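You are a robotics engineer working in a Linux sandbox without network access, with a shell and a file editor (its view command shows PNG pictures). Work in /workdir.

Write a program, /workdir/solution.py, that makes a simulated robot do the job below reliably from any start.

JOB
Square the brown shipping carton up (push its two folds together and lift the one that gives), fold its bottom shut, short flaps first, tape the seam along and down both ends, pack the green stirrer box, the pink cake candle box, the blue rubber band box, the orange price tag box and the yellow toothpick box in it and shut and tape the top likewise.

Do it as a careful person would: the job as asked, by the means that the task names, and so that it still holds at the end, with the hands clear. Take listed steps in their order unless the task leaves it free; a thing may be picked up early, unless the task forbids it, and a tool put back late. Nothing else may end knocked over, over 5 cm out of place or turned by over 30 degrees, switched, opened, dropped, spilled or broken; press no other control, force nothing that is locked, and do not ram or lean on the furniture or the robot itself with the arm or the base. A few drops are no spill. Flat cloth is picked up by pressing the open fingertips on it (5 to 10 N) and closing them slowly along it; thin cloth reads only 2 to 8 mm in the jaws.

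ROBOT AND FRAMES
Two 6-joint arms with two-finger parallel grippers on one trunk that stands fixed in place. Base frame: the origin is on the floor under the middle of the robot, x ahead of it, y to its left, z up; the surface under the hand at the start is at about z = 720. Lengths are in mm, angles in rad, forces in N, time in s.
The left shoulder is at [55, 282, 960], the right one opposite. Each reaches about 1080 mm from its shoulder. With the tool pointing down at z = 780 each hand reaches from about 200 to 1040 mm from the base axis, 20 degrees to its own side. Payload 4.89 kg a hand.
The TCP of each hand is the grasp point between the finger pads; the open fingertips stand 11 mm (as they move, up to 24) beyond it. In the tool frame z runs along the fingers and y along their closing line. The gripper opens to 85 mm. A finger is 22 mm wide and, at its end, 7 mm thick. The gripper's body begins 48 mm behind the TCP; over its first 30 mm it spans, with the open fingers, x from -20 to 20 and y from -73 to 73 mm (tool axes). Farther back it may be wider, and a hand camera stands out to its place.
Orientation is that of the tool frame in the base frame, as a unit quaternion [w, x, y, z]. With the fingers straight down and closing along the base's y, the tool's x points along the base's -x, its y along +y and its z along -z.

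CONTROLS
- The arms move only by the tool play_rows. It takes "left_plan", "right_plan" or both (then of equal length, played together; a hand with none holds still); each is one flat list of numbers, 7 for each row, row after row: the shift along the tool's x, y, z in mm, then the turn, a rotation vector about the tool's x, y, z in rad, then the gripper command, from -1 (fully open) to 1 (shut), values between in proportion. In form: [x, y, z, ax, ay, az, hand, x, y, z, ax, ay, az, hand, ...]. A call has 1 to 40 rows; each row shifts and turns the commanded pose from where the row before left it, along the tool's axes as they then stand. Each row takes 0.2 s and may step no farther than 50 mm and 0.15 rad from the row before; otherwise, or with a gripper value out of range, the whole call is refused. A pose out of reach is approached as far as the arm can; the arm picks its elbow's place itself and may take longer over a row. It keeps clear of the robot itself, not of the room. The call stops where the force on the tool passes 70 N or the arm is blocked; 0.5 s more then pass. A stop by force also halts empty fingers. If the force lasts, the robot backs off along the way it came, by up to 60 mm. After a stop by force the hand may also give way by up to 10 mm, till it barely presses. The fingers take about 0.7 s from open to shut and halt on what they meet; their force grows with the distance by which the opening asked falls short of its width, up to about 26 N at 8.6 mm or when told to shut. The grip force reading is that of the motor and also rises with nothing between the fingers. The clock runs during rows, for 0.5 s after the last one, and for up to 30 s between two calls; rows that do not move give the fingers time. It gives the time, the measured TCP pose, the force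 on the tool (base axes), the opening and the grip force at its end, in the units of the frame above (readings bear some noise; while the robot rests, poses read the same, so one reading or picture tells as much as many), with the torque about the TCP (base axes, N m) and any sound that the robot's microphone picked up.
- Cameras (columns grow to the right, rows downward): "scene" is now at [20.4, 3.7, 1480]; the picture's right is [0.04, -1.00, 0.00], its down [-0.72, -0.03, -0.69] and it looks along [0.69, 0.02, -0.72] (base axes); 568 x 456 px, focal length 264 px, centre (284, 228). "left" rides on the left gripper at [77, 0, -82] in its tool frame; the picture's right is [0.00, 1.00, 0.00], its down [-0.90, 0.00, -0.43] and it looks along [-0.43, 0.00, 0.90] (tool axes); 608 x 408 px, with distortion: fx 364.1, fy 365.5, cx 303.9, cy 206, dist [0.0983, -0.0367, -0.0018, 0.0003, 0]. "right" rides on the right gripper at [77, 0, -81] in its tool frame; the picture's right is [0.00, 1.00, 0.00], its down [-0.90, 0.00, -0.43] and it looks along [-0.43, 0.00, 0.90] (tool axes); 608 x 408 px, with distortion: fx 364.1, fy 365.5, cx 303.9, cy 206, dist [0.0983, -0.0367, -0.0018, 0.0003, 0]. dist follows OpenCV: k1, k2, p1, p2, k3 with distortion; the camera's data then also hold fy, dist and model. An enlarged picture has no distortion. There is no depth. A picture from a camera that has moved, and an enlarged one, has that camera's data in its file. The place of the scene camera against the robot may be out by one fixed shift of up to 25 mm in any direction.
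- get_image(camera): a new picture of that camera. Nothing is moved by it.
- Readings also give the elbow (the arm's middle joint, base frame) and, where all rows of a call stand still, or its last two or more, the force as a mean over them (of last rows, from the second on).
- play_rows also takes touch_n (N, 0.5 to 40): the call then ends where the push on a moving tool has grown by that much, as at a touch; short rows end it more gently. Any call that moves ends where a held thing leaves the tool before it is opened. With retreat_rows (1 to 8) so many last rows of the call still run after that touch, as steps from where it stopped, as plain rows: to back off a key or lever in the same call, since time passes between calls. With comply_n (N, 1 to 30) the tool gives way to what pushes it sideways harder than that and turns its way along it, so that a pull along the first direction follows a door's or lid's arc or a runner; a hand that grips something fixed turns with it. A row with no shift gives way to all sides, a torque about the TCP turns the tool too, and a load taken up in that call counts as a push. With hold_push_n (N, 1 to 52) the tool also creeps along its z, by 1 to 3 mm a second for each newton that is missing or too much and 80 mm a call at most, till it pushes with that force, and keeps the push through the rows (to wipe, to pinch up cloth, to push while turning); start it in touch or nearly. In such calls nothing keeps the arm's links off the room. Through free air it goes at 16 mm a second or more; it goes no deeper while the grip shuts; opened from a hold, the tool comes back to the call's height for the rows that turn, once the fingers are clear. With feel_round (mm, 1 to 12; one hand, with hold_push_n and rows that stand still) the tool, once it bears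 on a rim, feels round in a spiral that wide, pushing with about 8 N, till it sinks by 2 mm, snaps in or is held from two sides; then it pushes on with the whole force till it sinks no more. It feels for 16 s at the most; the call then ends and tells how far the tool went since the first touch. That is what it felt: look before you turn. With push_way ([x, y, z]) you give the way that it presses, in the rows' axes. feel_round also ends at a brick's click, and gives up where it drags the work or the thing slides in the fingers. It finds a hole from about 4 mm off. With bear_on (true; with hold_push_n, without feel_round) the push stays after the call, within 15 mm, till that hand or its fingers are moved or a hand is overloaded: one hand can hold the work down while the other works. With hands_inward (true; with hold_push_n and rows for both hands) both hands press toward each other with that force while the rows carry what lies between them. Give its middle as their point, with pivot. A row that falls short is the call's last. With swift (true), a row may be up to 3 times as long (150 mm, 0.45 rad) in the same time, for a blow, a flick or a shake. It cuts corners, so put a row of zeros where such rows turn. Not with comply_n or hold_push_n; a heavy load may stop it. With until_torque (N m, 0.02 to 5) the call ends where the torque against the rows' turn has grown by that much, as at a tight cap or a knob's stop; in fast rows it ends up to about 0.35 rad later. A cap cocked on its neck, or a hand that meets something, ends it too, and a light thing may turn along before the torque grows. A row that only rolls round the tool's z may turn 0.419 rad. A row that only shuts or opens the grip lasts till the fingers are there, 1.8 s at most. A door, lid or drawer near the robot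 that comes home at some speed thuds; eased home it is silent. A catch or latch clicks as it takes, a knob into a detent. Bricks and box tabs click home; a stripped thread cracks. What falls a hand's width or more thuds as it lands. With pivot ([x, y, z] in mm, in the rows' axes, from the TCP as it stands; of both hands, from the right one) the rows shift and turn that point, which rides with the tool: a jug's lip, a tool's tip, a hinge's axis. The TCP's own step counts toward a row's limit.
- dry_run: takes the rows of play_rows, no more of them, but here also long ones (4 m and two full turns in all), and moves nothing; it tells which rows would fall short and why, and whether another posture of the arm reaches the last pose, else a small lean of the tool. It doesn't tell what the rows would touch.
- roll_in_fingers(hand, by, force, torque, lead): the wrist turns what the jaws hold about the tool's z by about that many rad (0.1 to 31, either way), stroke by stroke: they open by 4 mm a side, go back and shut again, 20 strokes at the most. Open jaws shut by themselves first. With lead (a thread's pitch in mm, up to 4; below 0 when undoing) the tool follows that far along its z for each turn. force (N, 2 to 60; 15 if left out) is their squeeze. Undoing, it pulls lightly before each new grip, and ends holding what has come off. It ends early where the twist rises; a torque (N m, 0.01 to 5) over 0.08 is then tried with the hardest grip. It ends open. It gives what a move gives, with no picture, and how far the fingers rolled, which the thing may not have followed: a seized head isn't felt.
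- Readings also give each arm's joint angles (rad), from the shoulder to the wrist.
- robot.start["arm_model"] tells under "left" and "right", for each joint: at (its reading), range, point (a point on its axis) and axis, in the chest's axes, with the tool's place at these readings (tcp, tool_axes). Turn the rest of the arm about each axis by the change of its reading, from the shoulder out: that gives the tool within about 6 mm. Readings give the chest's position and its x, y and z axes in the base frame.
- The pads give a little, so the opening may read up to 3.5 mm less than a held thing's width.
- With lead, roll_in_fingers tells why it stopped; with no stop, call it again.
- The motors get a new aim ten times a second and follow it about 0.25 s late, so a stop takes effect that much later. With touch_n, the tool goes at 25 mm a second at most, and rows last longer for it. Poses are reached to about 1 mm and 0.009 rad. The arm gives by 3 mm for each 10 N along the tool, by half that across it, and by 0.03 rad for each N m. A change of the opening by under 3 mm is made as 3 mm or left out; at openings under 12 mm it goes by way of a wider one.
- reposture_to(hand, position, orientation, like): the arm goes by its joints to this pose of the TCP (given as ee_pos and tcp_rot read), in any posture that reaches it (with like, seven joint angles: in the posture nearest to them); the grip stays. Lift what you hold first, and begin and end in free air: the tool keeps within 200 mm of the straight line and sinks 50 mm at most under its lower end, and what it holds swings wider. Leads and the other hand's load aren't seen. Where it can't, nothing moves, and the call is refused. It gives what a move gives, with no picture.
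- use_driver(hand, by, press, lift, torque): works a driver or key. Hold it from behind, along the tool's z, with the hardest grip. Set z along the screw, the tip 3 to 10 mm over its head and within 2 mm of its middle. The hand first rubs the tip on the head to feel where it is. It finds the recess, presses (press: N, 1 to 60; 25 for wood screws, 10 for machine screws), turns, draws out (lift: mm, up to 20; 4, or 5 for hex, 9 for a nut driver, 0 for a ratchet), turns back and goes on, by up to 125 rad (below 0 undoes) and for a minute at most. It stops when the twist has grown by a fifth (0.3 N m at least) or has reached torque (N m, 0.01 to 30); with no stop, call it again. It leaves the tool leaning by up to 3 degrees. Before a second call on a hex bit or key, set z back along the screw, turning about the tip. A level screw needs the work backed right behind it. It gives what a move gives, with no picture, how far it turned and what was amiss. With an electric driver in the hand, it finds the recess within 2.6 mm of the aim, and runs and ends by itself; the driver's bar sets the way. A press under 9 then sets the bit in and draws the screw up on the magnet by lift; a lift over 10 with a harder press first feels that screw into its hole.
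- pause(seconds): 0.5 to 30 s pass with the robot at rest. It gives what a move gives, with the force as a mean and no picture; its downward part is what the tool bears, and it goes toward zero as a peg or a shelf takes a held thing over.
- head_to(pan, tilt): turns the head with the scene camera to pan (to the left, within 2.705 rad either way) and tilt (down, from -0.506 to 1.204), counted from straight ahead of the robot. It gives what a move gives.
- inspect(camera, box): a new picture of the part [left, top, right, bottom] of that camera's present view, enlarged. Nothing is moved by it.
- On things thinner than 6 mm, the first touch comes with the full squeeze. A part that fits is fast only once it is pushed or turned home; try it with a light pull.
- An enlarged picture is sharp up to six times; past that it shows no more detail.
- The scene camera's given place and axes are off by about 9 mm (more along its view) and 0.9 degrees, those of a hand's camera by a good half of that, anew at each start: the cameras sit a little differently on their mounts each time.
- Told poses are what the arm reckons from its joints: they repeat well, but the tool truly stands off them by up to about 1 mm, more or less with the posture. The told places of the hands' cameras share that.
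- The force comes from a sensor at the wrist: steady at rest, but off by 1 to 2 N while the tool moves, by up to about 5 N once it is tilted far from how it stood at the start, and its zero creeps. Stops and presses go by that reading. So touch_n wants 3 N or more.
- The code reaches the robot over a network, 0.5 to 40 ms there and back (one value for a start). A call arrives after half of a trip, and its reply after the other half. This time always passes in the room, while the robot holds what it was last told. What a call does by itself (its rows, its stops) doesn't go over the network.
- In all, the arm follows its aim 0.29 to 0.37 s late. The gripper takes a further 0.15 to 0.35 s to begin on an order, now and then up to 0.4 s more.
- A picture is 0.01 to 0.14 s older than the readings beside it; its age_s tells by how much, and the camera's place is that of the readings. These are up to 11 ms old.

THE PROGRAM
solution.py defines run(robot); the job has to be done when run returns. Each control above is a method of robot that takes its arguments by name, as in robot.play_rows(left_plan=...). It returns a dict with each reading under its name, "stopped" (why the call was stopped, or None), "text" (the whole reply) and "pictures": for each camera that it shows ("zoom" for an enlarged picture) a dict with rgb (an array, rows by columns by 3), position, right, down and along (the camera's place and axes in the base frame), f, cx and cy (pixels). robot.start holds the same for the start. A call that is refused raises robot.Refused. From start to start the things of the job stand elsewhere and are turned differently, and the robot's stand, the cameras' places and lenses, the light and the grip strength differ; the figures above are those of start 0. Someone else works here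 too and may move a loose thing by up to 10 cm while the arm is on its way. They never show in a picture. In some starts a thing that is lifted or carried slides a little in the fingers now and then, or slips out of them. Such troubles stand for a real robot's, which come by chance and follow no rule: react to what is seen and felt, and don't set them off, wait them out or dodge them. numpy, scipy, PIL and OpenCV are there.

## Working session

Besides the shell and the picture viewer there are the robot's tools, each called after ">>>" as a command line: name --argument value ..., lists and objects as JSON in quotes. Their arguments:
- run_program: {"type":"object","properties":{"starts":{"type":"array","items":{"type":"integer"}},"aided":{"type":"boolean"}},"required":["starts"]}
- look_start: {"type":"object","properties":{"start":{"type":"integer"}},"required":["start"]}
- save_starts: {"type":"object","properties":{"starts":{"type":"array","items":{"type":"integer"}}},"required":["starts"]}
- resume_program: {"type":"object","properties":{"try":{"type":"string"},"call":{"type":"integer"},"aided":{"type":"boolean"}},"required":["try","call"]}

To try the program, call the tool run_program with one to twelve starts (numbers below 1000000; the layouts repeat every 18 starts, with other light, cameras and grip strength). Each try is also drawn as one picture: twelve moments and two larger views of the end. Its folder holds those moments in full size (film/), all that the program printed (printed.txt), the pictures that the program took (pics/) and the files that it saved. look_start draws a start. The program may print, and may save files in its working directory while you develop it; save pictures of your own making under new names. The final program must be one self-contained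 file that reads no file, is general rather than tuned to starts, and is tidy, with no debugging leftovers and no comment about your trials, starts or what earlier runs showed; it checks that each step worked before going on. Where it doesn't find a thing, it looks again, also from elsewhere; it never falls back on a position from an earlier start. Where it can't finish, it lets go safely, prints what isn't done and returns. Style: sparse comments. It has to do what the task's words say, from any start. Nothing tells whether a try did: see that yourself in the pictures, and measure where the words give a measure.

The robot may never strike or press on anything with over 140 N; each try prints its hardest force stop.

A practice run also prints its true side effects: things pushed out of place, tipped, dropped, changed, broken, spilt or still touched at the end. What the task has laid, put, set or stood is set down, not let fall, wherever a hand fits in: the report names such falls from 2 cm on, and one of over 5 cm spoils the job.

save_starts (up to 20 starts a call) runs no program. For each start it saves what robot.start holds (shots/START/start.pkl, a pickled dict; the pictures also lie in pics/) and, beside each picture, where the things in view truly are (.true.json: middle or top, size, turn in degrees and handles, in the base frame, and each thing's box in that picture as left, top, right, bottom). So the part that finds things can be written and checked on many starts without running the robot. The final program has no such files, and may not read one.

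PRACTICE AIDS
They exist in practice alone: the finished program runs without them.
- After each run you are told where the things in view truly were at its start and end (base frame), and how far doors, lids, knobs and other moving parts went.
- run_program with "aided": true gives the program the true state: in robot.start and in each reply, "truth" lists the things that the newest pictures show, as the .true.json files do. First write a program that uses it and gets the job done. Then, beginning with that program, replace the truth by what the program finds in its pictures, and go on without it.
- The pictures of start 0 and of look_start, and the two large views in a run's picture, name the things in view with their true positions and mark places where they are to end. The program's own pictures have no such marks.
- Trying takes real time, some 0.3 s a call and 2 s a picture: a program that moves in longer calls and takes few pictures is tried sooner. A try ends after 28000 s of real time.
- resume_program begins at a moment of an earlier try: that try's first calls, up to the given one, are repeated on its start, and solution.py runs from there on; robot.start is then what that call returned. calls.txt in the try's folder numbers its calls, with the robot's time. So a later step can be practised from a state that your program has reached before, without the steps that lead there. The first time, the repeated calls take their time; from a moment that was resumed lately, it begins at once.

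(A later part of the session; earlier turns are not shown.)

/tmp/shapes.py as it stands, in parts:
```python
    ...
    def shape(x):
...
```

>>> run_program --starts '[10998,11017,11036,11055,11074,11093,11112,11131,11150,11169,11188,11207]'

```text
start 10998: the program ran to its end; ended at 615 s after 387 calls; force stops 0; side effects: none; picture: runs/083_start10998/film.png
truly, at the start (base frame, mm): brown shipping carton middle [739.0, 10.0, 722.0], turned -96.0 degrees; green stirrer box middle [625.0, 222.0, 747.0], turned -92.0 degrees; brown shipping carton inside top [695.0, 14.0, 793.0], turned -96.0 degrees; pink cake candle box middle [710.0, 222.0, 745.0], turned -86.0 degrees; blue rubber band box middle [755.0, -306.0, 749.0], turned -96.0 degrees; orange price tag box middle [792.0, 222.0, 746.0], turned -93.0 degrees; yellow toothpick box middle [665.0, -302.0, 747.0], turned -90.0 degrees; short goods board middle [713.0, -304.0, 726.0], turned -93.0 degrees; red tape gun middle [758.0, -478.0, 749.0], turned 8.0 degrees; brown shipping carton right wall middle [722.0, -165.0, 724.0], turned to 2.0 degrees (shut 90.0, open 0.0); brown shipping carton right top flap middle [804.0, -172.0, 724.0], turned to -0.0 degrees (shut 90.0, open 0.0); brown shipping carton back wall middle [726.0, -129.0, 731.0], turned to 178.0 degrees (shut 90.0, open 0.0); brown shipping carton right bottom flap middle [640.0, -156.0, 724.0], turned to -0.0 degrees (shut 90.0, open 0.0); brown shipping carton back top flap middle [812.0, -138.0, 731.0], turned to 0.0 degrees (shut 90.0, open 0.0); long goods board middle [750.0, 222.0, 730.0], turned -90.0 degrees; brown shipping carton back bottom flap middle [640.0, -121.0, 731.0], turned to 0.0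 degrees (shut 90.0, open 0.0)
truly, at the end (base frame, mm): brown shipping carton middle [692.0, 21.0, 772.0], turned -3.0 degrees; brown shipping carton front top flap middle [690.0, -15.0, 823.0], turned to 90.3 degrees (shut 90.0, open 0.0); long goods board middle [750.0, 222.0, 730.0], turned -90.0 degrees; red tape gun middle [764.0, -494.0, 749.0], turned -7.0 degrees; brown shipping carton left top flap middle [621.0, -45.0, 819.0], turned to 90.0 degrees (shut 90.0, open 0.0); brown shipping carton right top flap middle [763.0, -56.0, 819.0], turned to 90.0 degrees (shut 90.0, open 0.0); rubber ball middle [875.0, 222.0, 754.0], turned -90.0 degrees; brown shipping carton back top flap middle [693.0, -87.0, 823.0], turned to 90.2 degrees (shut 90.0, open 0.0); brown shipping carton left wall middle [585.0, -45.0, 772.0], turned to 87.3 degrees (shut 90.0, open 0.0); brown shipping carton right wall middle [798.0, -57.0, 772.0], turned to 87.3 degrees (shut 90.0, open 0.0); short goods board middle [713.0, -304.0, 726.0], turned -93.0 degrees; brown shipping carton left bottom flap middle [621.0, -45.0, 725.0], turned to 89.7 degrees (shut 90.0, open 0.0); brown shipping carton back wall middle [691.0, -123.0, 772.0], turned to 92.7 degrees (shut 90.0, open 0.0)
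truly, parts that move: brown shipping carton right wall turns from 90 (shut) to 0 (open) degrees: 2 at the start, 2 to 134.8 on the way, 87.3 at the end; brown shipping carton right top flap turns from 90 (shut) to 0 (open) degrees: -0 at the start, -0 to 90.8 on the way, 90 at the end; brown shipping carton back wall turns from 90 (shut) to 0 (open) degrees: 178 at the start, 45.2 to 178 on the way, 92.7 at the end; brown shipping carton right bottom flap turns from 90 (shut) to 0 (open) degrees: -0 at the start, -0 to 91.6 on the way, 89.7 at the end; brown shipping carton back top flap turns from 90 (shut) to 0 (open) degrees: 0 at the start, -96.4 to 90.4 on the way, 90.2 at the end; brown shipping carton back bottom flap turns from 90 (shut) to 0 (open) degrees: 0 at the start, 0 to 90.4 on the way, 90 at the end; brown shipping carton left bottom flap turns from 90 (shut) to 0 (open) degrees: 0 at the start, 0 to 92.6 on the way, 89.7 at the end; brown shipping carton left wall turns from 90 (shut) to 0 (open) degrees: 2 at the start, 2 to 134.8 on the way, 87.3 at the end
The carton is packed, shut and taped.

start 11017: the program ran to its end; ended at 655 s after 400 calls; force stops 0; side effects: none; picture: runs/083_start11017/film.png
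truly, at the start (base frame, mm): brown shipping carton middle [808.0, -48.0, 722.0], turned -91.0 degrees; green stirrer box middle [722.0, 189.0, 747.0], turned -95.0 degrees; brown shipping carton inside top [764.0, -47.0, 793.0], turned -91.0 degrees; pink cake candle box middle [807.0, 184.0, 745.0], turned -89.0 degrees; blue rubber band box middle [836.0, -373.0, 749.0], turned -100.0 degrees; orange price tag box middle [950.0, 115.0, 746.0], turned 2.0 degrees; yellow toothpick box middle [747.0, -362.0, 747.0], turned -94.0 degrees; brown shipping carton left bottom flap middle [727.0, -11.0, 728.0], turned to 0.0 degrees (shut 90.0, open 0.0); long goods board middle [846.0, 181.0, 730.0], turned -93.0 degrees; brown shipping carton front bottom flap middle [722.0, -47.0, 722.0], turned to 0.0 degrees (shut 90.0, open 0.0); brown shipping carton left wall middle [809.0, -13.0, 728.0], turned to 2.0 degrees (shut 90.0, open 0.0); brown shipping carton right bottom flap middle [723.0, -222.0, 724.0], turned to -0.0 degrees (shut 90.0, open 0.0); brown shipping carton back bottom flap middle [719.0, -186.0, 731.0], turned to 0.0 degrees (shut 90.0, open 0.0); short goods board middle [795.0, -368.0, 726.0], turned -97.0 degrees; brown shipping carton left top flap middle [892.0, -15.0, 728.0], turned to 0.0 degrees (shut 90.0, open 0.0); rubber ball middle [971.0, 174.0, 754.0], turned -93.0 degrees
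truly, at the end (base frame, mm): brown shipping carton middle [751.0, -35.0, 772.0], turned -3.0 degrees; brown shipping carton front top flap middle [749.0, -70.0, 823.0], turned to 90.3 degrees (shut 90.0, open 0.0); red tape gun middle [851.0, -529.0, 749.0], turned -7.0 degrees; brown shipping carton left top flap middle [680.0, -101.0, 819.0], turned to 90.0 degrees (shut 90.0, open 0.0); long goods board middle [846.0, 181.0, 730.0], turned -93.0 degrees; brown shipping carton right top flap middle [822.0, -111.0, 819.0], turned to 90.0 degrees (shut 90.0, open 0.0); brown shipping carton back top flap middle [752.0, -143.0, 823.0], turned to 90.2 degrees (shut 90.0, open 0.0); brown shipping carton front bottom flap middle [749.0, -70.0, 722.0], turned to 90.0 degrees (shut 90.0, open 0.0); short goods board middle [795.0, -368.0, 726.0], turned -97.0 degrees; brown shipping carton left wall middle [644.0, -101.0, 772.0], turned to 87.3 degrees (shut 90.0, open 0.0); brown shipping carton right wall middle [857.0, -112.0, 772.0], turned to 87.3 degrees (shut 90.0, open 0.0); rubber ball middle [971.0, 174.0, 754.0], turned -93.0 degrees; brown shipping carton left bottom flap middle [680.0, -101.0, 725.0], turned to 89.7 degrees (shut 90.0, open 0.0); brown shipping carton back wall middle [750.0, -178.0, 772.0], turned to 92.7 degrees (shut 90.0, open 0.0)
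truly, parts that move: brown shipping carton left bottom flap turns from 90 (shut) to 0 (open) degrees: 0 at the start, 0 to 94.8 on the way, 89.7 at the end; brown shipping carton front bottom flap turns from 90 (shut) to 0 (open) degrees: 0 at the start, 0 to 90.3 on the way, 90 at the end; brown shipping carton left wall turns from 90 (shut) to 0 (open) degrees: 2 at the start, 2 to 134.5 on the way, 87.3 at the end; brown shipping carton right bottom flap turns from 90 (shut) to 0 (open) degrees: -0 at the start, -0 to 91.5 on the way, 89.7 at the end; brown shipping carton back bottom flap turns from 90 (shut) to 0 (open) degrees: 0 at the start, 0 to 90.4 on the way, 90 at the end; brown shipping carton left top flap turns from 90 (shut) to 0 (open) degrees: 0 at the start, 0 to 90 on the way, 90 at the end; brown shipping carton back wall turns from 90 (shut) to 0 (open) degrees: 178 at the start, 45.5 to 178 on the way, 92.7 at the end; brown shipping carton back top flap turns from 90 (shut) to 0 (open) degrees: 0 at the start, -97.5 to 90.3 on the way, 90.2 at the end
The carton is packed, shut and taped.

start 11036: the program ran to its end; ended at 681 s after 437 calls; force stops 0; side effects: none; picture: runs/083_start11036/film.png
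truly, at the start (base frame, mm): brown shipping carton middle [763.0, 9.0, 722.0], turned -90.0 degrees; green stirrer box middle [623.0, 222.0, 747.0], turned -94.0 degrees; brown shipping carton inside top [718.0, 9.0, 793.0], turned -90.0 degrees; pink cake candle box middle [708.0, 219.0, 745.0], turned -88.0 degrees; blue rubber band box middle [718.0, -304.0, 749.0], turned -91.0 degrees; orange price tag box middle [862.0, 269.0, 746.0], turned 177.0 degrees; yellow toothpick box middle [628.0, -307.0, 747.0], turned -85.0 degrees; short goods board middle [676.0, -306.0, 726.0], turned -88.0 degrees; brown shipping carton right bottom flap middle [680.0, -166.0, 724.0], turned to -0.0 degrees (shut 90.0, open 0.0); brown shipping carton right wall middle [762.0, -166.0, 724.0], turned to 2.0 degrees (shut 90.0, open 0.0); brown shipping carton back bottom flap middle [676.0, -131.0, 731.0], turned to 0.0 degrees (shut 90.0, open 0.0); brown shipping carton back wall middle [762.0, -131.0, 731.0], turned to 178.0 degrees (shut 90.0, open 0.0); long goods board middle [748.0, 217.0, 730.0], turned -92.0 degrees; red tape gun middle [760.0, -473.0, 749.0], turned 10.0 degrees; brown shipping carton right top flap middle [845.0, -166.0, 724.0], turned to -0.0 degrees (shut 90.0, open 0.0); rubber ball middle [873.0, 212.0, 754.0], turned -92.0 degrees
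truly, at the end (base frame, mm): brown shipping carton middle [692.0, 19.0, 772.0], turned -3.0 degrees; green stirrer box middle [740.0, -54.0, 742.0], turned -93.0 degrees; brown shipping carton front top flap middle [690.0, -17.0, 823.0], turned to 90.3 degrees (shut 90.0, open 0.0); long goods board middle [748.0, 217.0, 730.0], turned -92.0 degrees; red tape gun middle [768.0, -488.0, 749.0], turned -6.0 degrees; brown shipping carton left top flap middle [621.0, -48.0, 819.0], turned to 90.0 degrees (shut 90.0, open 0.0); brown shipping carton right top flap middle [763.0, -59.0, 819.0], turned to 90.0 degrees (shut 90.0, open 0.0); rubber ball middle [873.0, 212.0, 754.0], turned -92.0 degrees; brown shipping carton back top flap middle [693.0, -89.0, 823.0], turned to 90.2 degrees (shut 90.0, open 0.0); brown shipping carton left wall middle [585.0, -48.0, 772.0], turned to 87.3 degrees (shut 90.0, open 0.0); short goods board middle [676.0, -306.0, 726.0], turned -88.0 degrees; brown shipping carton right wall middle [798.0, -59.0, 772.0], turned to 87.3 degrees (shut 90.0, open 0.0); brown shipping carton left bottom flap middle [621.0, -48.0, 725.0], turned to 89.7 degrees (shut 90.0, open 0.0); brown shipping carton back wall middle [691.0, -125.0, 772.0], turned to 92.7 degrees (shut 90.0, open 0.0)
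truly, parts that move: brown shipping carton right bottom flap turns from 90 (shut) to 0 (open) degrees: -0 at the start, -0 to 90.7 on the way, 89.7 at the end; brown shipping carton right wall turns from 90 (shut) to 0 (open) degrees: 2 at the start, 2 to 134.7 on the way, 87.3 at the end; brown shipping carton back bottom flap turns from 90 (shut) to 0 (open) degrees: 0 at the start, 0 to 90.4 on the way, 90 at the end; brown shipping carton back wall turns from 90 (shut) to 0 (open) degrees: 178 at the start, 45.3 to 178 on the way, 92.7 at the end; brown shipping carton right top flap turns from 90 (shut) to 0 (open) degrees: -0 at the start, -0 to 90.5 on the way, 90 at the end; brown shipping carton left bottom flap turns from 90 (shut) to 0 (open) degrees: 0 at the start, 0 to 92.7 on the way, 89.7 at the end; brown shipping carton left wall turns from 90 (shut) to 0 (open) degrees: 2 at the start, 2 to 134.7 on the way, 87.3 at the end; brown shipping carton front bottom flap turns from 90 (shut) to 0 (open) degrees: 0 at the start, 0 to 90.3 on the way, 90 at the end
The carton is packed, shut and taped.

start 11055: the program ran to its end; ended at 620 s after 387 calls; force stops 0; side effects: none; picture: runs/083_start11055/film.png
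truly, at the start (base frame, mm): brown shipping carton middle [736.0, 7.0, 722.0], turned -92.0 degrees; green stirrer box middle [618.0, 225.0, 747.0], turned -96.0 degrees; brown shipping carton inside top [691.0, 8.0, 793.0], turned -92.0 degrees; pink cake candle box middle [702.0, 219.0, 745.0], turned -90.0 degrees; blue rubber band box middle [711.0, -306.0, 749.0], turned -87.0 degrees; orange price tag box middle [809.0, 297.0, 744.0], turned -56.0 degrees; yellow toothpick box middle [622.0, -316.0, 747.0], turned -81.0 degrees; short goods board middle [670.0, -311.0, 726.0], turned -84.0 degrees; brown shipping carton right bottom flap middle [648.0, -166.0, 724.0], turned to -0.0 degrees (shut 90.0, open 0.0); brown shipping carton right wall middle [730.0, -169.0, 724.0], turned to 2.0 degrees (shut 90.0, open 0.0); brown shipping carton back bottom flap middle [645.0, -131.0, 731.0], turned to 0.0 degrees (shut 90.0, open 0.0); brown shipping carton back wall middle [731.0, -133.0, 731.0], turned to 178.0 degrees (shut 90.0, open 0.0); red tape gun middle [753.0, -475.0, 749.0], turned 10.0 degrees; brown shipping carton right top flap middle [813.0, -171.0, 724.0], turned to -0.0 degrees (shut 90.0, open 0.0); long goods board middle [742.0, 217.0, 730.0], turned -94.0 degrees; brown shipping carton back top flap middle [818.0, -136.0, 731.0], turned to 0.0 degrees (shut 90.0, open 0.0)
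truly, at the end (base frame, mm): brown shipping carton middle [695.0, 16.0, 772.0], turned -4.0 degrees; brown shipping carton front top flap middle [693.0, -20.0, 823.0], turned to 90.3 degrees (shut 90.0, open 0.0); long goods board middle [742.0, 217.0, 730.0], turned -94.0 degrees; red tape gun middle [762.0, -489.0, 749.0], turned -6.0 degrees; brown shipping carton left top flap middle [623.0, -50.0, 819.0], turned to 90.0 degrees (shut 90.0, open 0.0); brown shipping carton right top flap middle [765.0, -62.0, 819.0], turned to 90.0 degrees (shut 90.0, open 0.0); rubber ball middle [867.0, 208.0, 754.0], turned -94.0 degrees; brown shipping carton back top flap middle [694.0, -92.0, 823.0], turned to 90.2 degrees (shut 90.0, open 0.0); brown shipping carton left wall middle [587.0, -49.0, 772.0], turned to 87.3 degrees (shut 90.0, open 0.0); short goods board middle [670.0, -311.0, 726.0], turned -84.0 degrees; brown shipping carton right wall middle [800.0, -63.0, 772.0], turned to 87.3 degrees (shut 90.0, open 0.0); brown shipping carton back wall middle [692.0, -128.0, 772.0], turned to 92.7 degrees (shut 90.0, open 0.0)
truly, parts that move: brown shipping carton right bottom flap turns from 90 (shut) to 0 (open) degrees: -0 at the start, -0 to 93.3 on the way, 89.7 at the end; brown shipping carton right wall turns from 90 (shut) to 0 (open) degrees: 2 at the start, 2 to 135 on the way, 87.3 at the end; brown shipping carton back bottom flap turns from 90 (shut) to 0 (open) degrees: 0 at the start, 0 to 90.4 on the way, 90 at the end; brown shipping carton back wall turns from 90 (shut) to 0 (open) degrees: 178 at the start, 45 to 178 on the way, 92.7 at the end; brown shipping carton right top flap turns from 90 (shut) to 0 (open) degrees: -0 at the start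, -0 to 91 on the way, 90 at the end; brown shipping carton back top flap turns from 90 (shut) to 0 (open) degrees: 0 at the start, -96.3 to 90.4 on the way, 90.2 at the end; brown shipping carton left bottom flap turns from 90 (shut) to 0 (open) degrees: 0 at the start, 0 to 93 on the way, 89.7 at the end; brown shipping carton left wall turns from 90 (shut) to 0 (open) degrees: 2 at the start, 2 to 135 on the way, 87.3 at the end
The carton is packed, shut and taped.

start 11074: the program ran to its end; ended at 617 s after 405 calls; force stops 0; side effects: none; picture: runs/083_start11074/film.png
truly, at the start (base frame, mm): brown shipping carton middle [849.0, -99.0, 722.0], turned -93.0 degrees; green stirrer box middle [709.0, 123.0, 747.0], turned -94.0 degrees; brown shipping carton inside top [805.0, -96.0, 793.0], turned -93.0 degrees; pink cake candle box middle [794.0, 120.0, 745.0], turned -88.0 degrees; blue rubber band box middle [828.0, -400.0, 749.0], turned -95.0 degrees; orange price tag box middle [875.0, 71.0, 746.0], turned -115.0 degrees; yellow toothpick box middle [739.0, -396.0, 747.0], turned -89.0 degrees; short goods board middle [787.0, -398.0, 726.0], turned -92.0 degrees; brown shipping carton right bottom flap middle [756.0, -269.0, 724.0], turned to -0.0 degrees (shut 90.0, open 0.0); brown shipping carton back bottom flap middle [754.0, -234.0, 731.0], turned to 0.0 degrees (shut 90.0, open 0.0); brown shipping carton right wall middle [839.0, -274.0, 724.0], turned to 2.0 degrees (shut 90.0, open 0.0); brown shipping carton back wall middle [841.0, -239.0, 731.0], turned to 178.0 degrees (shut 90.0, open 0.0); red tape gun middle [849.0, -576.0, 749.0], turned 4.0 degrees; brown shipping carton left bottom flap middle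 [769.0, -59.0, 728.0], turned to 0.0 degrees (shut 90.0, open 0.0); long goods board middle [834.0, 118.0, 730.0], turned -92.0 degrees; brown shipping carton front bottom flap middle [763.0, -94.0, 722.0], turned to 0.0 degrees (shut 90.0, open 0.0)
truly, at the end (base frame, mm): brown shipping carton middle [753.0, -45.0, 772.0], turned -2.0 degrees; brown shipping carton front top flap middle [752.0, -80.0, 823.0], turned to 90.3 degrees (shut 90.0, open 0.0); long goods board middle [834.0, 118.0, 730.0], turned -92.0 degrees; red tape gun middle [855.0, -587.0, 749.0], turned -7.0 degrees; brown shipping carton left top flap middle [682.0, -112.0, 819.0], turned to 90.0 degrees (shut 90.0, open 0.0); brown shipping carton right top flap middle [824.0, -121.0, 819.0], turned to 90.0 degrees (shut 90.0, open 0.0); brown shipping carton back top flap middle [755.0, -153.0, 823.0], turned to 90.2 degrees (shut 90.0, open 0.0); brown shipping carton front bottom flap middle [752.0, -80.0, 722.0], turned to 90.0 degrees (shut 90.0, open 0.0); rubber ball middle [959.0, 114.0, 754.0], turned -92.0 degrees; brown shipping carton left wall middle [647.0, -112.0, 772.0], turned to 87.3 degrees (shut 90.0, open 0.0); brown shipping carton right wall middle [860.0, -121.0, 772.0], turned to 87.3 degrees (shut 90.0, open 0.0); short goods board middle [787.0, -398.0, 726.0], turned -92.0 degrees; brown shipping carton left bottom flap middle [682.0, -112.0, 725.0], turned to 89.7 degrees (shut 90.0, open 0.0); brown shipping carton back wall middle [753.0, -188.0, 772.0], turned to 92.7 degrees (shut 90.0, open 0.0)
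truly, parts that move: brown shipping carton right bottom flap turns from 90 (shut) to 0 (open) degrees: -0 at the start, -0 to 91.4 on the way, 89.7 at the end; brown shipping carton back bottom flap turns from 90 (shut) to 0 (open) degrees: 0 at the start, 0 to 90.4 on the way, 90 at the end; brown shipping carton right wall turns from 90 (shut) to 0 (open) degrees: 2 at the start, 2 to 89.8 on the way, 87.3 at the end; brown shipping carton back wall turns from 90 (shut) to 0 (open) degrees: 178 at the start, 45.3 to 178 on the way, 92.7 at the end; brown shipping carton left bottom flap turns from 90 (shut) to 0 (open) degrees: 0 at the start, 0 to 90.8 on the way, 89.7 at the end; brown shipping carton front bottom flap turns from 90 (shut) to 0 (open) degrees: 0 at the start, 0 to 90.3 on the way, 90 at the end; brown shipping carton left wall turns from 90 (shut) to 0 (open) degrees: 2 at the start, 2 to 134.7 on the way, 87.3 at the end; brown shipping carton back top flap turns from 90 (shut) to 0 (open) degrees: 0 at the start, -97.1 to 90.3 on the way, 90.2 at the end
The carton is packed, shut and taped.

start 11093: the program ran to its end; ended at 617 s after 394 calls; force stops 0; side effects: none; picture: runs/083_start11093/film.png
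truly, at the start (base frame, mm): brown shipping carton middle [754.0, 24.0, 722.0], turned -88.0 degrees; green stirrer box middle [675.0, 222.0, 747.0], turned -92.0 degrees; brown shipping carton inside top [710.0, 22.0, 793.0], turned -88.0 degrees; pink cake candle box middle [760.0, 222.0, 745.0], turned -86.0 degrees; blue rubber band box middle [753.0, -305.0, 749.0], turned -96.0 degrees; orange price tag box middle [842.0, 222.0, 746.0], turned -93.0 degrees; yellow toothpick box middle [663.0, -301.0, 747.0], turned -90.0 degrees; short goods board middle [711.0, -303.0, 726.0], turned -93.0 degrees; brown shipping carton right bottom flap middle [677.0, -154.0, 724.0], turned to -0.0 degrees (shut 90.0, open 0.0); brown shipping carton right wall middle [760.0, -151.0, 724.0], turned to 2.0 degrees (shut 90.0, open 0.0); red tape gun middle [810.0, -473.0, 749.0], turned 10.0 degrees; brown shipping carton back bottom flap middle [672.0, -119.0, 731.0], turned to 0.0 degrees (shut 90.0, open 0.0); brown shipping carton back wall middle [759.0, -116.0, 731.0], turned to 178.0 degrees (shut 90.0, open 0.0); brown shipping carton right top flap middle [842.0, -148.0, 724.0], turned to -0.0 degrees (shut 90.0, open 0.0); brown shipping carton back top flap middle [845.0, -113.0, 731.0], turned to 0.0 degrees (shut 90.0, open 0.0); long goods board middle [800.0, 222.0, 730.0], turned -90.0 degrees
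truly, at the end (base frame, mm): brown shipping carton middle [707.0, 19.0, 772.0], turned -4.0 degrees; brown shipping carton front top flap middle [705.0, -16.0, 823.0], turned to 90.3 degrees (shut 90.0, open 0.0); red tape gun middle [816.0, -491.0, 749.0], turned -6.0 degrees; long goods board middle [800.0, 222.0, 730.0], turned -90.0 degrees; brown shipping carton left top flap middle [635.0, -47.0, 819.0], turned to 90.0 degrees (shut 90.0, open 0.0); brown shipping carton right top flap middle [777.0, -58.0, 819.0], turned to 90.0 degrees (shut 90.0, open 0.0); brown shipping carton back top flap middle [707.0, -89.0, 823.0], turned to 90.2 degrees (shut 90.0, open 0.0); brown shipping carton front bottom flap middle [705.0, -16.0, 722.0], turned to 90.0 degrees (shut 90.0, open 0.0); brown shipping carton left wall middle [599.0, -46.0, 772.0], turned to 87.3 degrees (shut 90.0, open 0.0); brown shipping carton right wall middle [812.0, -59.0, 772.0], turned to 87.3 degrees (shut 90.0, open 0.0); short goods board middle [711.0, -303.0, 726.0], turned -93.0 degrees; rubber ball middle [925.0, 222.0, 754.0], turned -90.0 degrees; brown shipping carton back wall middle [705.0, -124.0, 772.0], turned to 92.7 degrees (shut 90.0, open 0.0)
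truly, parts that move: brown shipping carton right bottom flap turns from 90 (shut) to 0 (open) degrees: -0 at the start, -0 to 92.2 on the way, 89.7 at the end; brown shipping carton right wall turns from 90 (shut) to 0 (open) degrees: 2 at the start, 2 to 134.6 on the way, 87.3 at the end; brown shipping carton back bottom flap turns from 90 (shut) to 0 (open) degrees: 0 at the start, 0 to 90.4 on the way, 90 at the end; brown shipping carton back wall turns from 90 (shut) to 0 (open) degrees: 178 at the start, 45.4 to 178 on the way, 92.7 at the end; brown shipping carton right top flap turns from 90 (shut) to 0 (open) degrees: -0 at the start, -0 to 90.8 on the way, 90 at the end; brown shipping carton back top flap turns from 90 (shut) to 0 (open) degrees: 0 at the start, -95.9 to 90.3 on the way, 90.2 at the end; brown shipping carton left wall turns from 90 (shut) to 0 (open) degrees: 2 at the start, 2 to 134.6 on the way, 87.3 at the end; brown shipping carton left bottom flap turns from 90 (shut) to 0 (open) degrees: 0 at the start, 0 to 91.6 on the way, 89.7 at the end
The carton is packed, shut and taped.

start 11112: the program ran to its end; ended at 610 s after 396 calls; force stops 0; side effects: none; picture: runs/083_start11112/film.png
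truly, at the start (base frame, mm): brown shipping carton middle [703.0, -7.0, 722.0], turned -96.0 degrees; green stirrer box middle [615.0, 234.0, 747.0], turned 109.0 degrees; brown shipping carton inside top [659.0, -2.0, 793.0], turned -96.0 degrees; pink cake candle box middle [697.0, 256.0, 745.0], turned -86.0 degrees; blue rubber band box middle [747.0, -319.0, 749.0], turned -90.0 degrees; orange price tag box middle [774.0, 188.0, 746.0], turned 87.0 degrees; yellow toothpick box middle [657.0, -324.0, 747.0], turned -84.0 degrees; short goods board middle [705.0, -321.0, 726.0], turned -87.0 degrees; brown shipping carton right bottom flap middle [601.0, -172.0, 724.0], turned to -0.0 degrees (shut 90.0, open 0.0); brown shipping carton back wall middle [687.0, -146.0, 731.0], turned to 178.0 degrees (shut 90.0, open 0.0); brown shipping carton back bottom flap middle [601.0, -136.0, 731.0], turned to 0.0 degrees (shut 90.0, open 0.0); brown shipping carton back top flap middle [773.0, -156.0, 731.0], turned to 0.0 degrees (shut 90.0, open 0.0); long goods board middle [752.0, 211.0, 730.0], turned -86.0 degrees; brown shipping carton left bottom flap middle [625.0, 37.0, 728.0], turned to 0.0 degrees (shut 90.0, open 0.0); red tape gun middle [760.0, -473.0, 749.0], turned 10.0 degrees; brown shipping carton left wall middle [707.0, 28.0, 728.0], turned to 2.0 degrees (shut 90.0, open 0.0)
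truly, at the end (base frame, mm): brown shipping carton middle [695.0, 9.0, 772.0], turned -3.0 degrees; brown shipping carton front top flap middle [693.0, -26.0, 823.0], turned to 90.3 degrees (shut 90.0, open 0.0); long goods board middle [752.0, 211.0, 730.0], turned -86.0 degrees; red tape gun middle [767.0, -488.0, 749.0], turned -6.0 degrees; brown shipping carton left top flap middle [623.0, -57.0, 819.0], turned to 90.0 degrees (shut 90.0, open 0.0); brown shipping carton right top flap middle [765.0, -68.0, 819.0], turned to 90.0 degrees (shut 90.0, open 0.0); brown shipping carton back top flap middle [696.0, -99.0, 823.0], turned to 90.1 degrees (shut 90.0, open 0.0); rubber ball middle [877.0, 219.0, 754.0], turned -86.0 degrees; short goods board middle [705.0, -321.0, 726.0], turned -87.0 degrees; brown shipping carton left wall middle [588.0, -57.0, 772.0], turned to 87.3 degrees (shut 90.0, open 0.0); brown shipping carton right wall middle [801.0, -68.0, 772.0], turned to 87.3 degrees (shut 90.0, open 0.0); brown shipping carton back wall middle [694.0, -134.0, 772.0], turned to 92.7 degrees (shut 90.0, open 0.0); shipping carton leaflet middle [996.0, -116.0, 853.0], turned -85.0 degrees
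truly, parts that move: brown shipping carton right bottom flap turns from 90 (shut) to 0 (open) degrees: -0 at the start, -0 to 91.1 on the way, 89.7 at the end; brown shipping carton back wall turns from 90 (shut) to 0 (open) degrees: 178 at the start, 45.1 to 178 on the way, 92.7 at the end; brown shipping carton back bottom flap turns from 90 (shut) to 0 (open) degrees: 0 at the start, 0 to 90.4 on the way, 90 at the end; brown shipping carton back top flap turns from 90 (shut) to 0 (open) degrees: 0 at the start, -96.4 to 90.3 on the way, 90.1 at the end; brown shipping carton left bottom flap turns from 90 (shut) to 0 (open) degrees: 0 at the start, 0 to 92.8 on the way, 89.7 at the end; brown shipping carton left wall turns from 90 (shut) to 0 (open) degrees: 2 at the start, 2 to 134.9 on the way, 87.3 at the end; brown shipping carton front bottom flap turns from 90 (shut) to 0 (open) degrees: 0 at the start, 0 to 90.3 on the way, 90 at the end; brown shipping carton left top flap turns from 90 (shut) to 0 (open) degrees: 0 at the start, 0 to 90 on the way, 90 at the end
The carton is packed, shut and taped.

start 11131: the program ran to its end; ended at 588 s after 383 calls; force stops 0; side effects: none; picture: runs/083_start11131/film.png
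truly, at the start (base frame, mm): brown shipping carton middle [780.0, 2.0, 722.0], turned -90.0 degrees; green stirrer box middle [668.0, 237.0, 747.0], turned -95.0 degrees; brown shipping carton inside top [735.0, 2.0, 793.0], turned -90.0 degrees; pink cake candle box middle [753.0, 232.0, 745.0], turned -89.0 degrees; blue rubber band box middle [789.0, -304.0, 749.0], turned -86.0 degrees; orange price tag box middle [826.0, 173.0, 746.0], turned 111.0 degrees; yellow toothpick box middle [699.0, -315.0, 747.0], turned -80.0 degrees; short goods board middle [747.0, -309.0, 726.0], turned -83.0 degrees; brown shipping carton right bottom flap middle [698.0, -173.0, 724.0], turned to -0.0 degrees (shut 90.0, open 0.0); brown shipping carton back bottom flap middle [694.0, -138.0, 731.0], turned to 0.0 degrees (shut 90.0, open 0.0); brown shipping carton right wall middle [780.0, -173.0, 724.0], turned to 2.0 degrees (shut 90.0, open 0.0); red tape gun middle [803.0, -489.0, 749.0], turned 9.0 degrees; brown shipping carton back wall middle [780.0, -138.0, 731.0], turned to 178.0 degrees (shut 90.0, open 0.0); brown shipping carton left bottom flap middle [698.0, 37.0, 728.0], turned to 0.0 degrees (shut 90.0, open 0.0); brown shipping carton right top flap middle [862.0, -173.0, 724.0], turned to -0.0 degrees (shut 90.0, open 0.0); brown shipping carton front bottom flap middle [694.0, 2.0, 722.0], turned to 0.0 degrees (shut 90.0, open 0.0)
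truly, at the end (base frame, mm): brown shipping carton middle [706.0, 23.0, 772.0], turned -2.0 degrees; brown shipping carton front top flap middle [704.0, -13.0, 823.0], turned to 90.3 degrees (shut 90.0, open 0.0); red tape gun middle [808.0, -503.0, 749.0], turned -6.0 degrees; long goods board middle [793.0, 229.0, 730.0], turned -93.0 degrees; brown shipping carton left top flap middle [635.0, -45.0, 819.0], turned to 90.0 degrees (shut 90.0, open 0.0); brown shipping carton right top flap middle [777.0, -53.0, 819.0], turned to 90.0 degrees (shut 90.0, open 0.0); brown shipping carton back top flap middle [708.0, -85.0, 823.0], turned to 90.2 degrees (shut 90.0, open 0.0); brown shipping carton front bottom flap middle [704.0, -13.0, 722.0], turned to 90.0 degrees (shut 90.0, open 0.0); brown shipping carton left wall middle [599.0, -45.0, 772.0], turned to 87.3 degrees (shut 90.0, open 0.0); rubber ball middle [918.0, 222.0, 754.0], turned -93.0 degrees; brown shipping carton right wall middle [813.0, -53.0, 772.0], turned to 87.3 degrees (shut 90.0, open 0.0); short goods board middle [747.0, -309.0, 726.0], turned -83.0 degrees; brown shipping carton left bottom flap middle [635.0, -45.0, 725.0], turned to 89.7 degrees (shut 90.0, open 0.0); brown shipping carton back wall middle [707.0, -121.0, 772.0], turned to 92.7 degrees (shut 90.0, open 0.0)
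truly, parts that move: brown shipping carton right bottom flap turns from 90 (shut) to 0 (open) degrees: -0 at the start, -0 to 91.7 on the way, 89.7 at the end; brown shipping carton back bottom flap turns from 90 (shut) to 0 (open) degrees: 0 at the start, 0 to 90.4 on the way, 90 at the end; brown shipping carton right wall turns from 90 (shut) to 0 (open) degrees: 2 at the start, 2 to 134.8 on the way, 87.3 at the end; brown shipping carton back wall turns from 90 (shut) to 0 (open) degrees: 178 at the start, 45.2 to 178 on the way, 92.7 at the end; brown shipping carton left bottom flap turns from 90 (shut) to 0 (open) degrees: 0 at the start, 0 to 92.3 on the way, 89.7 at the end; brown shipping carton right top flap turns from 90 (shut) to 0 (open) degrees: -0 at the start, -0 to 90.5 on the way, 90 at the end; brown shipping carton front bottom flap turns from 90 (shut) to 0 (open) degrees: 0 at the start, 0 to 90.3 on the way, 90 at the end; brown shipping carton left wall turns from 90 (shut) to 0 (open) degrees: 2 at the start, 2 to 134.8 on the way, 87.3 at the end
The carton is packed, shut and taped.

start 11150: the program ran to its end; ended at 756 s after 472 calls; force stops 0; side effects: none; picture: runs/083_start11150/film.png
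truly, at the start (base frame, mm): brown shipping carton middle [812.0, -48.0, 722.0], turned -99.0 degrees; green stirrer box middle [661.0, 172.0, 747.0], turned -95.0 degrees; brown shipping carton inside top [768.0, -40.0, 793.0], turned -99.0 degrees; pink cake candle box middle [745.0, 168.0, 745.0], turned -89.0 degrees; blue rubber band box middle [816.0, -357.0, 749.0], turned -97.0 degrees; orange price tag box middle [826.0, 216.0, 746.0], turned 113.0 degrees; yellow toothpick box middle [726.0, -352.0, 747.0], turned -91.0 degrees; brown shipping carton back bottom flap middle [704.0, -172.0, 731.0], turned to 0.0 degrees (shut 90.0, open 0.0); brown shipping carton back wall middle [789.0, -186.0, 731.0], turned to 178.0 degrees (shut 90.0, open 0.0); short goods board middle [774.0, -355.0, 726.0], turned -94.0 degrees; brown shipping carton back top flap middle [875.0, -199.0, 731.0], turned to 0.0 degrees (shut 90.0, open 0.0); brown shipping carton front bottom flap middle [726.0, -34.0, 722.0], turned to 0.0 degrees (shut 90.0, open 0.0); long goods board middle [785.0, 166.0, 730.0], turned -93.0 degrees; brown shipping carton left bottom flap middle [736.0, 0.0, 728.0], turned to 0.0 degrees (shut 90.0, open 0.0); red tape gun middle [794.0, -518.0, 749.0], turned 7.0 degrees; brown shipping carton left wall middle [817.0, -13.0, 728.0], turned to 2.0 degrees (shut 90.0, open 0.0)
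truly, at the end (base frame, mm): brown shipping carton middle [707.0, -34.0, 772.0], turned -3.0 degrees; brown shipping carton front top flap middle [705.0, -69.0, 823.0], turned to 90.3 degrees (shut 90.0, open 0.0); red tape gun middle [799.0, -533.0, 749.0], turned -7.0 degrees; long goods board middle [785.0, 166.0, 730.0], turned -93.0 degrees; brown shipping carton left top flap middle [635.0, -100.0, 819.0], turned to 90.0 degrees (shut 90.0, open 0.0); brown shipping carton right top flap middle [777.0, -111.0, 819.0], turned to 90.0 degrees (shut 90.0, open 0.0); brown shipping carton back top flap middle [707.0, -142.0, 823.0], turned to 90.2 degrees (shut 90.0, open 0.0); brown shipping carton front bottom flap middle [705.0, -69.0, 722.0], turned to 90.0 degrees (shut 90.0, open 0.0); brown shipping carton left wall middle [599.0, -100.0, 772.0], turned to 87.4 degrees (shut 90.0, open 0.0); rubber ball middle [910.0, 160.0, 754.0], turned -93.0 degrees; short goods board middle [773.0, -358.0, 726.0], turned -95.0 degrees; brown shipping carton right wall middle [812.0, -112.0, 772.0], turned to 87.4 degrees (shut 90.0, open 0.0); brown shipping carton left bottom flap middle [635.0, -100.0, 725.0], turned to 89.7 degrees (shut 90.0, open 0.0); brown shipping carton back wall middle [705.0, -177.0, 772.0], turned to 92.6 degrees (shut 90.0, open 0.0)
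truly, parts that move: brown shipping carton back bottom flap turns from 90 (shut) to 0 (open) degrees: 0 at the start, 0 to 90.4 on the way, 90 at the end; brown shipping carton back wall turns from 90 (shut) to 0 (open) degrees: 178 at the start, 45.5 to 178 on the way, 92.6 at the end; brown shipping carton back top flap turns from 90 (shut) to 0 (open) degrees: 0 at the start, -96.1 to 90.3 on the way, 90.2 at the end; brown shipping carton front bottom flap turns from 90 (shut) to 0 (open) degrees: 0 at the start, 0 to 90.3 on the way, 90 at the end; brown shipping carton left bottom flap turns from 90 (shut) to 0 (open) degrees: 0 at the start, 0 to 93.3 on the way, 89.7 at the end; brown shipping carton left wall turns from 90 (shut) to 0 (open) degrees: 2 at the start, 2 to 134.5 on the way, 87.4 at the end; brown shipping carton right bottom flap turns from 90 (shut) to 0 (open) degrees: -0 at the start, -0 to 92.1 on the way, 89.7 at the end; brown shipping carton right wall turns from 90 (shut) to 0 (open) degrees: 2 at the start, 2 to 134.5 on the way, 87.4 at the end
The carton is packed, shut and taped.

start 11169: the program ran to its end; ended at 595 s after 383 calls; force stops 0; side effects: none; picture: runs/083_start11169/film.png
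truly, at the start (base frame, mm): brown shipping carton middle [774.0, 13.0, 722.0], turned -83.0 degrees; green stirrer box middle [713.0, 224.0, 747.0], turned -96.0 degrees; brown shipping carton inside top [730.0, 7.0, 793.0], turned -83.0 degrees; pink cake candle box middle [810.0, 222.0, 745.0], turned -86.0 degrees; blue rubber band box middle [827.0, -320.0, 749.0], turned -97.0 degrees; orange price tag box middle [897.0, 172.0, 746.0], turned 52.0 degrees; yellow toothpick box middle [737.0, -314.0, 747.0], turned -91.0 degrees; long goods board middle [850.0, 222.0, 730.0], turned -90.0 degrees; short goods board middle [785.0, -317.0, 726.0], turned -94.0 degrees; brown shipping carton right bottom flap middle [715.0, -171.0, 724.0], turned to -0.0 degrees (shut 90.0, open 0.0); brown shipping carton back bottom flap middle [706.0, -137.0, 731.0], turned to 0.0 degrees (shut 90.0, open 0.0); rubber ball middle [975.0, 222.0, 754.0], turned -90.0 degrees; brown shipping carton right wall middle [796.0, -161.0, 724.0], turned to 2.0 degrees (shut 90.0, open 0.0); brown shipping carton back wall middle [792.0, -126.0, 731.0], turned to 178.0 degrees (shut 90.0, open 0.0); red tape gun middle [860.0, -490.0, 749.0], turned 15.0 degrees; brown shipping carton left wall middle [770.0, 48.0, 728.0], turned to 2.0 degrees (shut 90.0, open 0.0)
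truly, at the end (base frame, mm): brown shipping carton middle [749.0, 17.0, 772.0], turned -3.0 degrees; green stirrer box middle [796.0, -55.0, 742.0], turned -93.0 degrees; brown shipping carton front top flap middle [747.0, -19.0, 823.0], turned to 90.3 degrees (shut 90.0, open 0.0); red tape gun middle [866.0, -502.0, 749.0], turned -1.0 degrees; long goods board middle [850.0, 222.0, 730.0], turned -90.0 degrees; brown shipping carton left top flap middle [677.0, -49.0, 819.0], turned to 90.0 degrees (shut 90.0, open 0.0); brown shipping carton right top flap middle [819.0, -60.0, 819.0], turned to 90.0 degrees (shut 90.0, open 0.0); brown shipping carton back top flap middle [750.0, -91.0, 823.0], turned to 90.2 degrees (shut 90.0, open 0.0); brown shipping carton front bottom flap middle [747.0, -19.0, 722.0], turned to 90.0 degrees (shut 90.0, open 0.0); brown shipping carton left wall middle [642.0, -49.0, 772.0], turned to 87.3 degrees (shut 90.0, open 0.0); short goods board middle [785.0, -317.0, 726.0], turned -94.0 degrees; brown shipping carton right wall middle [855.0, -61.0, 772.0], turned to 87.3 degrees (shut 90.0, open 0.0); rubber ball middle [975.0, 222.0, 754.0], turned -90.0 degrees; brown shipping carton left bottom flap middle [677.0, -49.0, 725.0], turned to 89.7 degrees (shut 90.0, open 0.0); brown shipping carton back wall middle [748.0, -127.0, 772.0], turned to 92.7 degrees (shut 90.0, open 0.0)
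truly, parts that move: brown shipping carton right bottom flap turns from 90 (shut) to 0 (open) degrees: -0 at the start, -0 to 91.2 on the way, 89.7 at the end; brown shipping carton back bottom flap turns from 90 (shut) to 0 (open) degrees: 0 at the start, 0 to 90.4 on the way, 90 at the end; brown shipping carton right wall turns from 90 (shut) to 0 (open) degrees: 2 at the start, 2 to 134.8 on the way, 87.3 at the end; brown shipping carton back wall turns from 90 (shut) to 0 (open) degrees: 178 at the start, 45.2 to 178 on the way, 92.7 at the end; brown shipping carton left wall turns from 90 (shut) to 0 (open) degrees: 2 at the start, 2 to 134.8 on the way, 87.3 at the end; brown shipping carton left bottom flap turns from 90 (shut) to 0 (open) degrees: 0 at the start, 0 to 92.2 on the way, 89.7 at the end; brown shipping carton left top flap turns from 90 (shut) to 0 (open) degrees: 0 at the start, 0 to 90 on the way, 90 at the end; brown shipping carton front bottom flap turns from 90 (shut) to 0 (open) degrees: 0 at the start, 0 to 90.3 on the way, 90 at the end
The carton is packed, shut and taped.

start 11188: the program ran to its end; ended at 620 s after 408 calls; force stops 0; side effects: none; picture: runs/083_start11188/film.png
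truly, at the start (base frame, mm): brown shipping carton middle [731.0, 14.0, 722.0], turned -99.0 degrees; green stirrer box middle [626.0, 227.0, 747.0], turned -93.0 degrees; brown shipping carton inside top [687.0, 21.0, 793.0], turned -99.0 degrees; pink cake candle box middle [711.0, 225.0, 745.0], turned -87.0 degrees; blue rubber band box middle [735.0, -312.0, 749.0], turned -92.0 degrees; orange price tag box middle [793.0, 223.0, 746.0], turned -94.0 degrees; yellow toothpick box middle [645.0, -313.0, 747.0], turned -86.0 degrees; long goods board middle [751.0, 224.0, 730.0], turned -91.0 degrees; brown shipping carton left bottom flap middle [655.0, 62.0, 728.0], turned to 0.0 degrees (shut 90.0, open 0.0); brown shipping carton back bottom flap middle [624.0, -111.0, 731.0], turned to 0.0 degrees (shut 90.0, open 0.0); brown shipping carton front bottom flap middle [645.0, 28.0, 722.0], turned to 0.0 degrees (shut 90.0, open 0.0); brown shipping carton left wall middle [736.0, 49.0, 728.0], turned to 2.0 degrees (shut 90.0, open 0.0); rubber ball middle [876.0, 221.0, 754.0], turned -91.0 degrees; brown shipping carton back wall middle [709.0, -124.0, 731.0], turned to 178.0 degrees (shut 90.0, open 0.0); short goods board middle [693.0, -313.0, 726.0], turned -89.0 degrees; brown shipping carton left top flap middle [818.0, 36.0, 728.0], turned to 0.0 degrees (shut 90.0, open 0.0)
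truly, at the end (base frame, mm): brown shipping carton middle [693.0, 15.0, 772.0], turned -5.0 degrees; brown shipping carton front top flap middle [690.0, -20.0, 823.0], turned to 90.3 degrees (shut 90.0, open 0.0); red tape gun middle [773.0, -505.0, 749.0], turned -4.0 degrees; long goods board middle [751.0, 224.0, 730.0], turned -91.0 degrees; brown shipping carton left top flap middle [619.0, -49.0, 819.0], turned to 90.0 degrees (shut 90.0, open 0.0); brown shipping carton right top flap middle [760.0, -64.0, 819.0], turned to 90.0 degrees (shut 90.0, open 0.0); brown shipping carton back top flap middle [689.0, -93.0, 823.0], turned to 90.2 degrees (shut 90.0, open 0.0); rubber ball middle [876.0, 221.0, 754.0], turned -91.0 degrees; brown shipping carton left wall middle [583.0, -47.0, 772.0], turned to 87.3 degrees (shut 90.0, open 0.0); brown shipping carton right wall middle [796.0, -66.0, 772.0], turned to 87.3 degrees (shut 90.0, open 0.0); short goods board middle [693.0, -313.0, 726.0], turned -89.0 degrees; brown shipping carton left bottom flap middle [619.0, -49.0, 725.0], turned to 89.7 degrees (shut 90.0, open 0.0); brown shipping carton back wall middle [686.0, -128.0, 772.0], turned to 92.7 degrees (shut 90.0, open 0.0)
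truly, parts that move: brown shipping carton left bottom flap turns from 90 (shut) to 0 (open) degrees: 0 at the start, 0 to 92.6 on the way, 89.7 at the end; brown shipping carton back bottom flap turns from 90 (shut) to 0 (open) degrees: 0 at the start, 0 to 90.4 on the way, 90 at the end; brown shipping carton front bottom flap turns from 90 (shut) to 0 (open) degrees: 0 at the start, 0 to 90.3 on the way, 90 at the end; brown shipping carton left wall turns from 90 (shut) to 0 (open) degrees: 2 at the start, 2 to 134.2 on the way, 87.3 at the end; brown shipping carton back wall turns from 90 (shut) to 0 (open) degrees: 178 at the start, 45.8 to 178 on the way, 92.7 at the end; brown shipping carton left top flap turns from 90 (shut) to 0 (open) degrees: 0 at the start, 0 to 91 on the way, 90 at the end; brown shipping carton right bottom flap turns from 90 (shut) to 0 (open) degrees: -0 at the start, -0 to 92.8 on the way, 89.7 at the end; brown shipping carton right wall turns from 90 (shut) to 0 (open) degrees: 2 at the start, 2 to 134.2 on the way, 87.3 at the end
The carton is packed, shut and taped.

start 11207: the program ran to its end; ended at 607 s after 386 calls; force stops 0; side effects: none; picture: runs/083_start11207/film.png
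truly, at the start (base frame, mm): brown shipping carton middle [780.0, 2.0, 722.0], turned -90.0 degrees; green stirrer box middle [672.0, 233.0, 747.0], turned -99.0 degrees; brown shipping carton inside top [735.0, 2.0, 793.0], turned -90.0 degrees; pink cake candle box middle [756.0, 223.0, 745.0], turned -93.0 degrees; blue rubber band box middle [810.0, -313.0, 749.0], turned -100.0 degrees; orange price tag box middle [861.0, 296.0, 744.0], turned -93.0 degrees; yellow toothpick box middle [721.0, -302.0, 747.0], turned -94.0 degrees; long goods board middle [796.0, 218.0, 730.0], turned -97.0 degrees; rubber ball middle [920.0, 204.0, 754.0], turned -97.0 degrees; brown shipping carton left bottom flap middle [698.0, 37.0, 728.0], turned to 0.0 degrees (shut 90.0, open 0.0); brown shipping carton left wall middle [780.0, 37.0, 728.0], turned to 2.0 degrees (shut 90.0, open 0.0); brown shipping carton left top flap middle [862.0, 37.0, 728.0], turned to 0.0 degrees (shut 90.0, open 0.0); brown shipping carton front bottom flap middle [694.0, 2.0, 722.0], turned to 0.0 degrees (shut 90.0, open 0.0); brown shipping carton front top flap middle [866.0, 2.0, 722.0], turned to 0.0 degrees (shut 90.0, open 0.0)
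truly, at the end (base frame, mm): brown shipping carton middle [709.0, 16.0, 772.0], turned -3.0 degrees; brown shipping carton front top flap middle [707.0, -19.0, 823.0], turned to 90.3 degrees (shut 90.0, open 0.0); red tape gun middle [814.0, -494.0, 749.0], turned -5.0 degrees; long goods board middle [796.0, 218.0, 730.0], turned -97.0 degrees; brown shipping carton left top flap middle [637.0, -50.0, 819.0], turned to 90.0 degrees (shut 90.0, open 0.0); brown shipping carton right top flap middle [779.0, -61.0, 819.0], turned to 90.0 degrees (shut 90.0, open 0.0); brown shipping carton back top flap middle [709.0, -92.0, 823.0], turned to 90.2 degrees (shut 90.0, open 0.0); brown shipping carton front bottom flap middle [707.0, -19.0, 722.0], turned to 90.0 degrees (shut 90.0, open 0.0); brown shipping carton left wall middle [601.0, -50.0, 772.0], turned to 87.3 degrees (shut 90.0, open 0.0); rubber ball middle [920.0, 204.0, 754.0], turned -97.0 degrees; brown shipping carton right wall middle [815.0, -62.0, 772.0], turned to 87.3 degrees (shut 90.0, open 0.0); short goods board middle [768.0, -308.0, 726.0], turned -97.0 degrees; brown shipping carton left bottom flap middle [637.0, -50.0, 725.0], turned to 89.7 degrees (shut 90.0, open 0.0); brown shipping carton back wall middle [707.0, -127.0, 772.0], turned to 92.7 degrees (shut 90.0, open 0.0)
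truly, parts that move: brown shipping carton left bottom flap turns from 90 (shut) to 0 (open) degrees: 0 at the start, 0 to 93.2 on the way, 89.7 at the end; brown shipping carton left wall turns from 90 (shut) to 0 (open) degrees: 2 at the start, 2 to 134.4 on the way, 87.3 at the end; brown shipping carton left top flap turns from 90 (shut) to 0 (open) degrees: 0 at the start, 0 to 90 on the way, 90 at the end; brown shipping carton front bottom flap turns from 90 (shut) to 0 (open) degrees: 0 at the start, 0 to 90.3 on the way, 90 at the end; brown shipping carton front top flap turns from 90 (shut) to 0 (open) degrees: 0 at the start, -95.8 to 90.3 on the way, 90.3 at the end; brown shipping carton back bottom flap turns from 90 (shut) to 0 (open) degrees: 0 at the start, 0 to 90.4 on the way, 90 at the end; brown shipping carton back wall turns from 90 (shut) to 0 (open) degrees: 178 at the start, 45.6 to 178 on the way, 92.7 at the end; brown shipping carton back top flap turns from 90 (shut) to 0 (open) degrees: 0 at the start, -95.6 to 90.3 on the way, 90.2 at the end
The carton is packed, shut and taped.
```

```bash
cd /workdir && python3 dev/ends2.py 083 && python3 -c "
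import cv2,numpy as np
a,b,c=[cv2.imread('/tmp/%s.png'%n) for n in ('end','far','inside')]
w=1120
r=lambda i: cv2.resize(i,(w,int(i.shape[0]*w/i.shape[1])),interpolation=cv2.INTER_AREA)
cv2.imwrite('/tmp/all.png',np.vstack([r(a),r(b),r(c)]))"; cat runs/083_start11150/printed.txt; cut -c1-150 runs/083_start11150/calls.txt | head -5; grep -c . runs/083_start11150/calls.txt; ls runs/083_start11150/pics | wc -l;  ls runs/083_start11169/pics | wc -l
```

```text
The carton is packed, shut and taped.
1 1.1 s head_to
2 2.1 s pause
3 2.1 s get_image
4 4.0 s play_rows
5 4.1 s inspect
472
178
156
```

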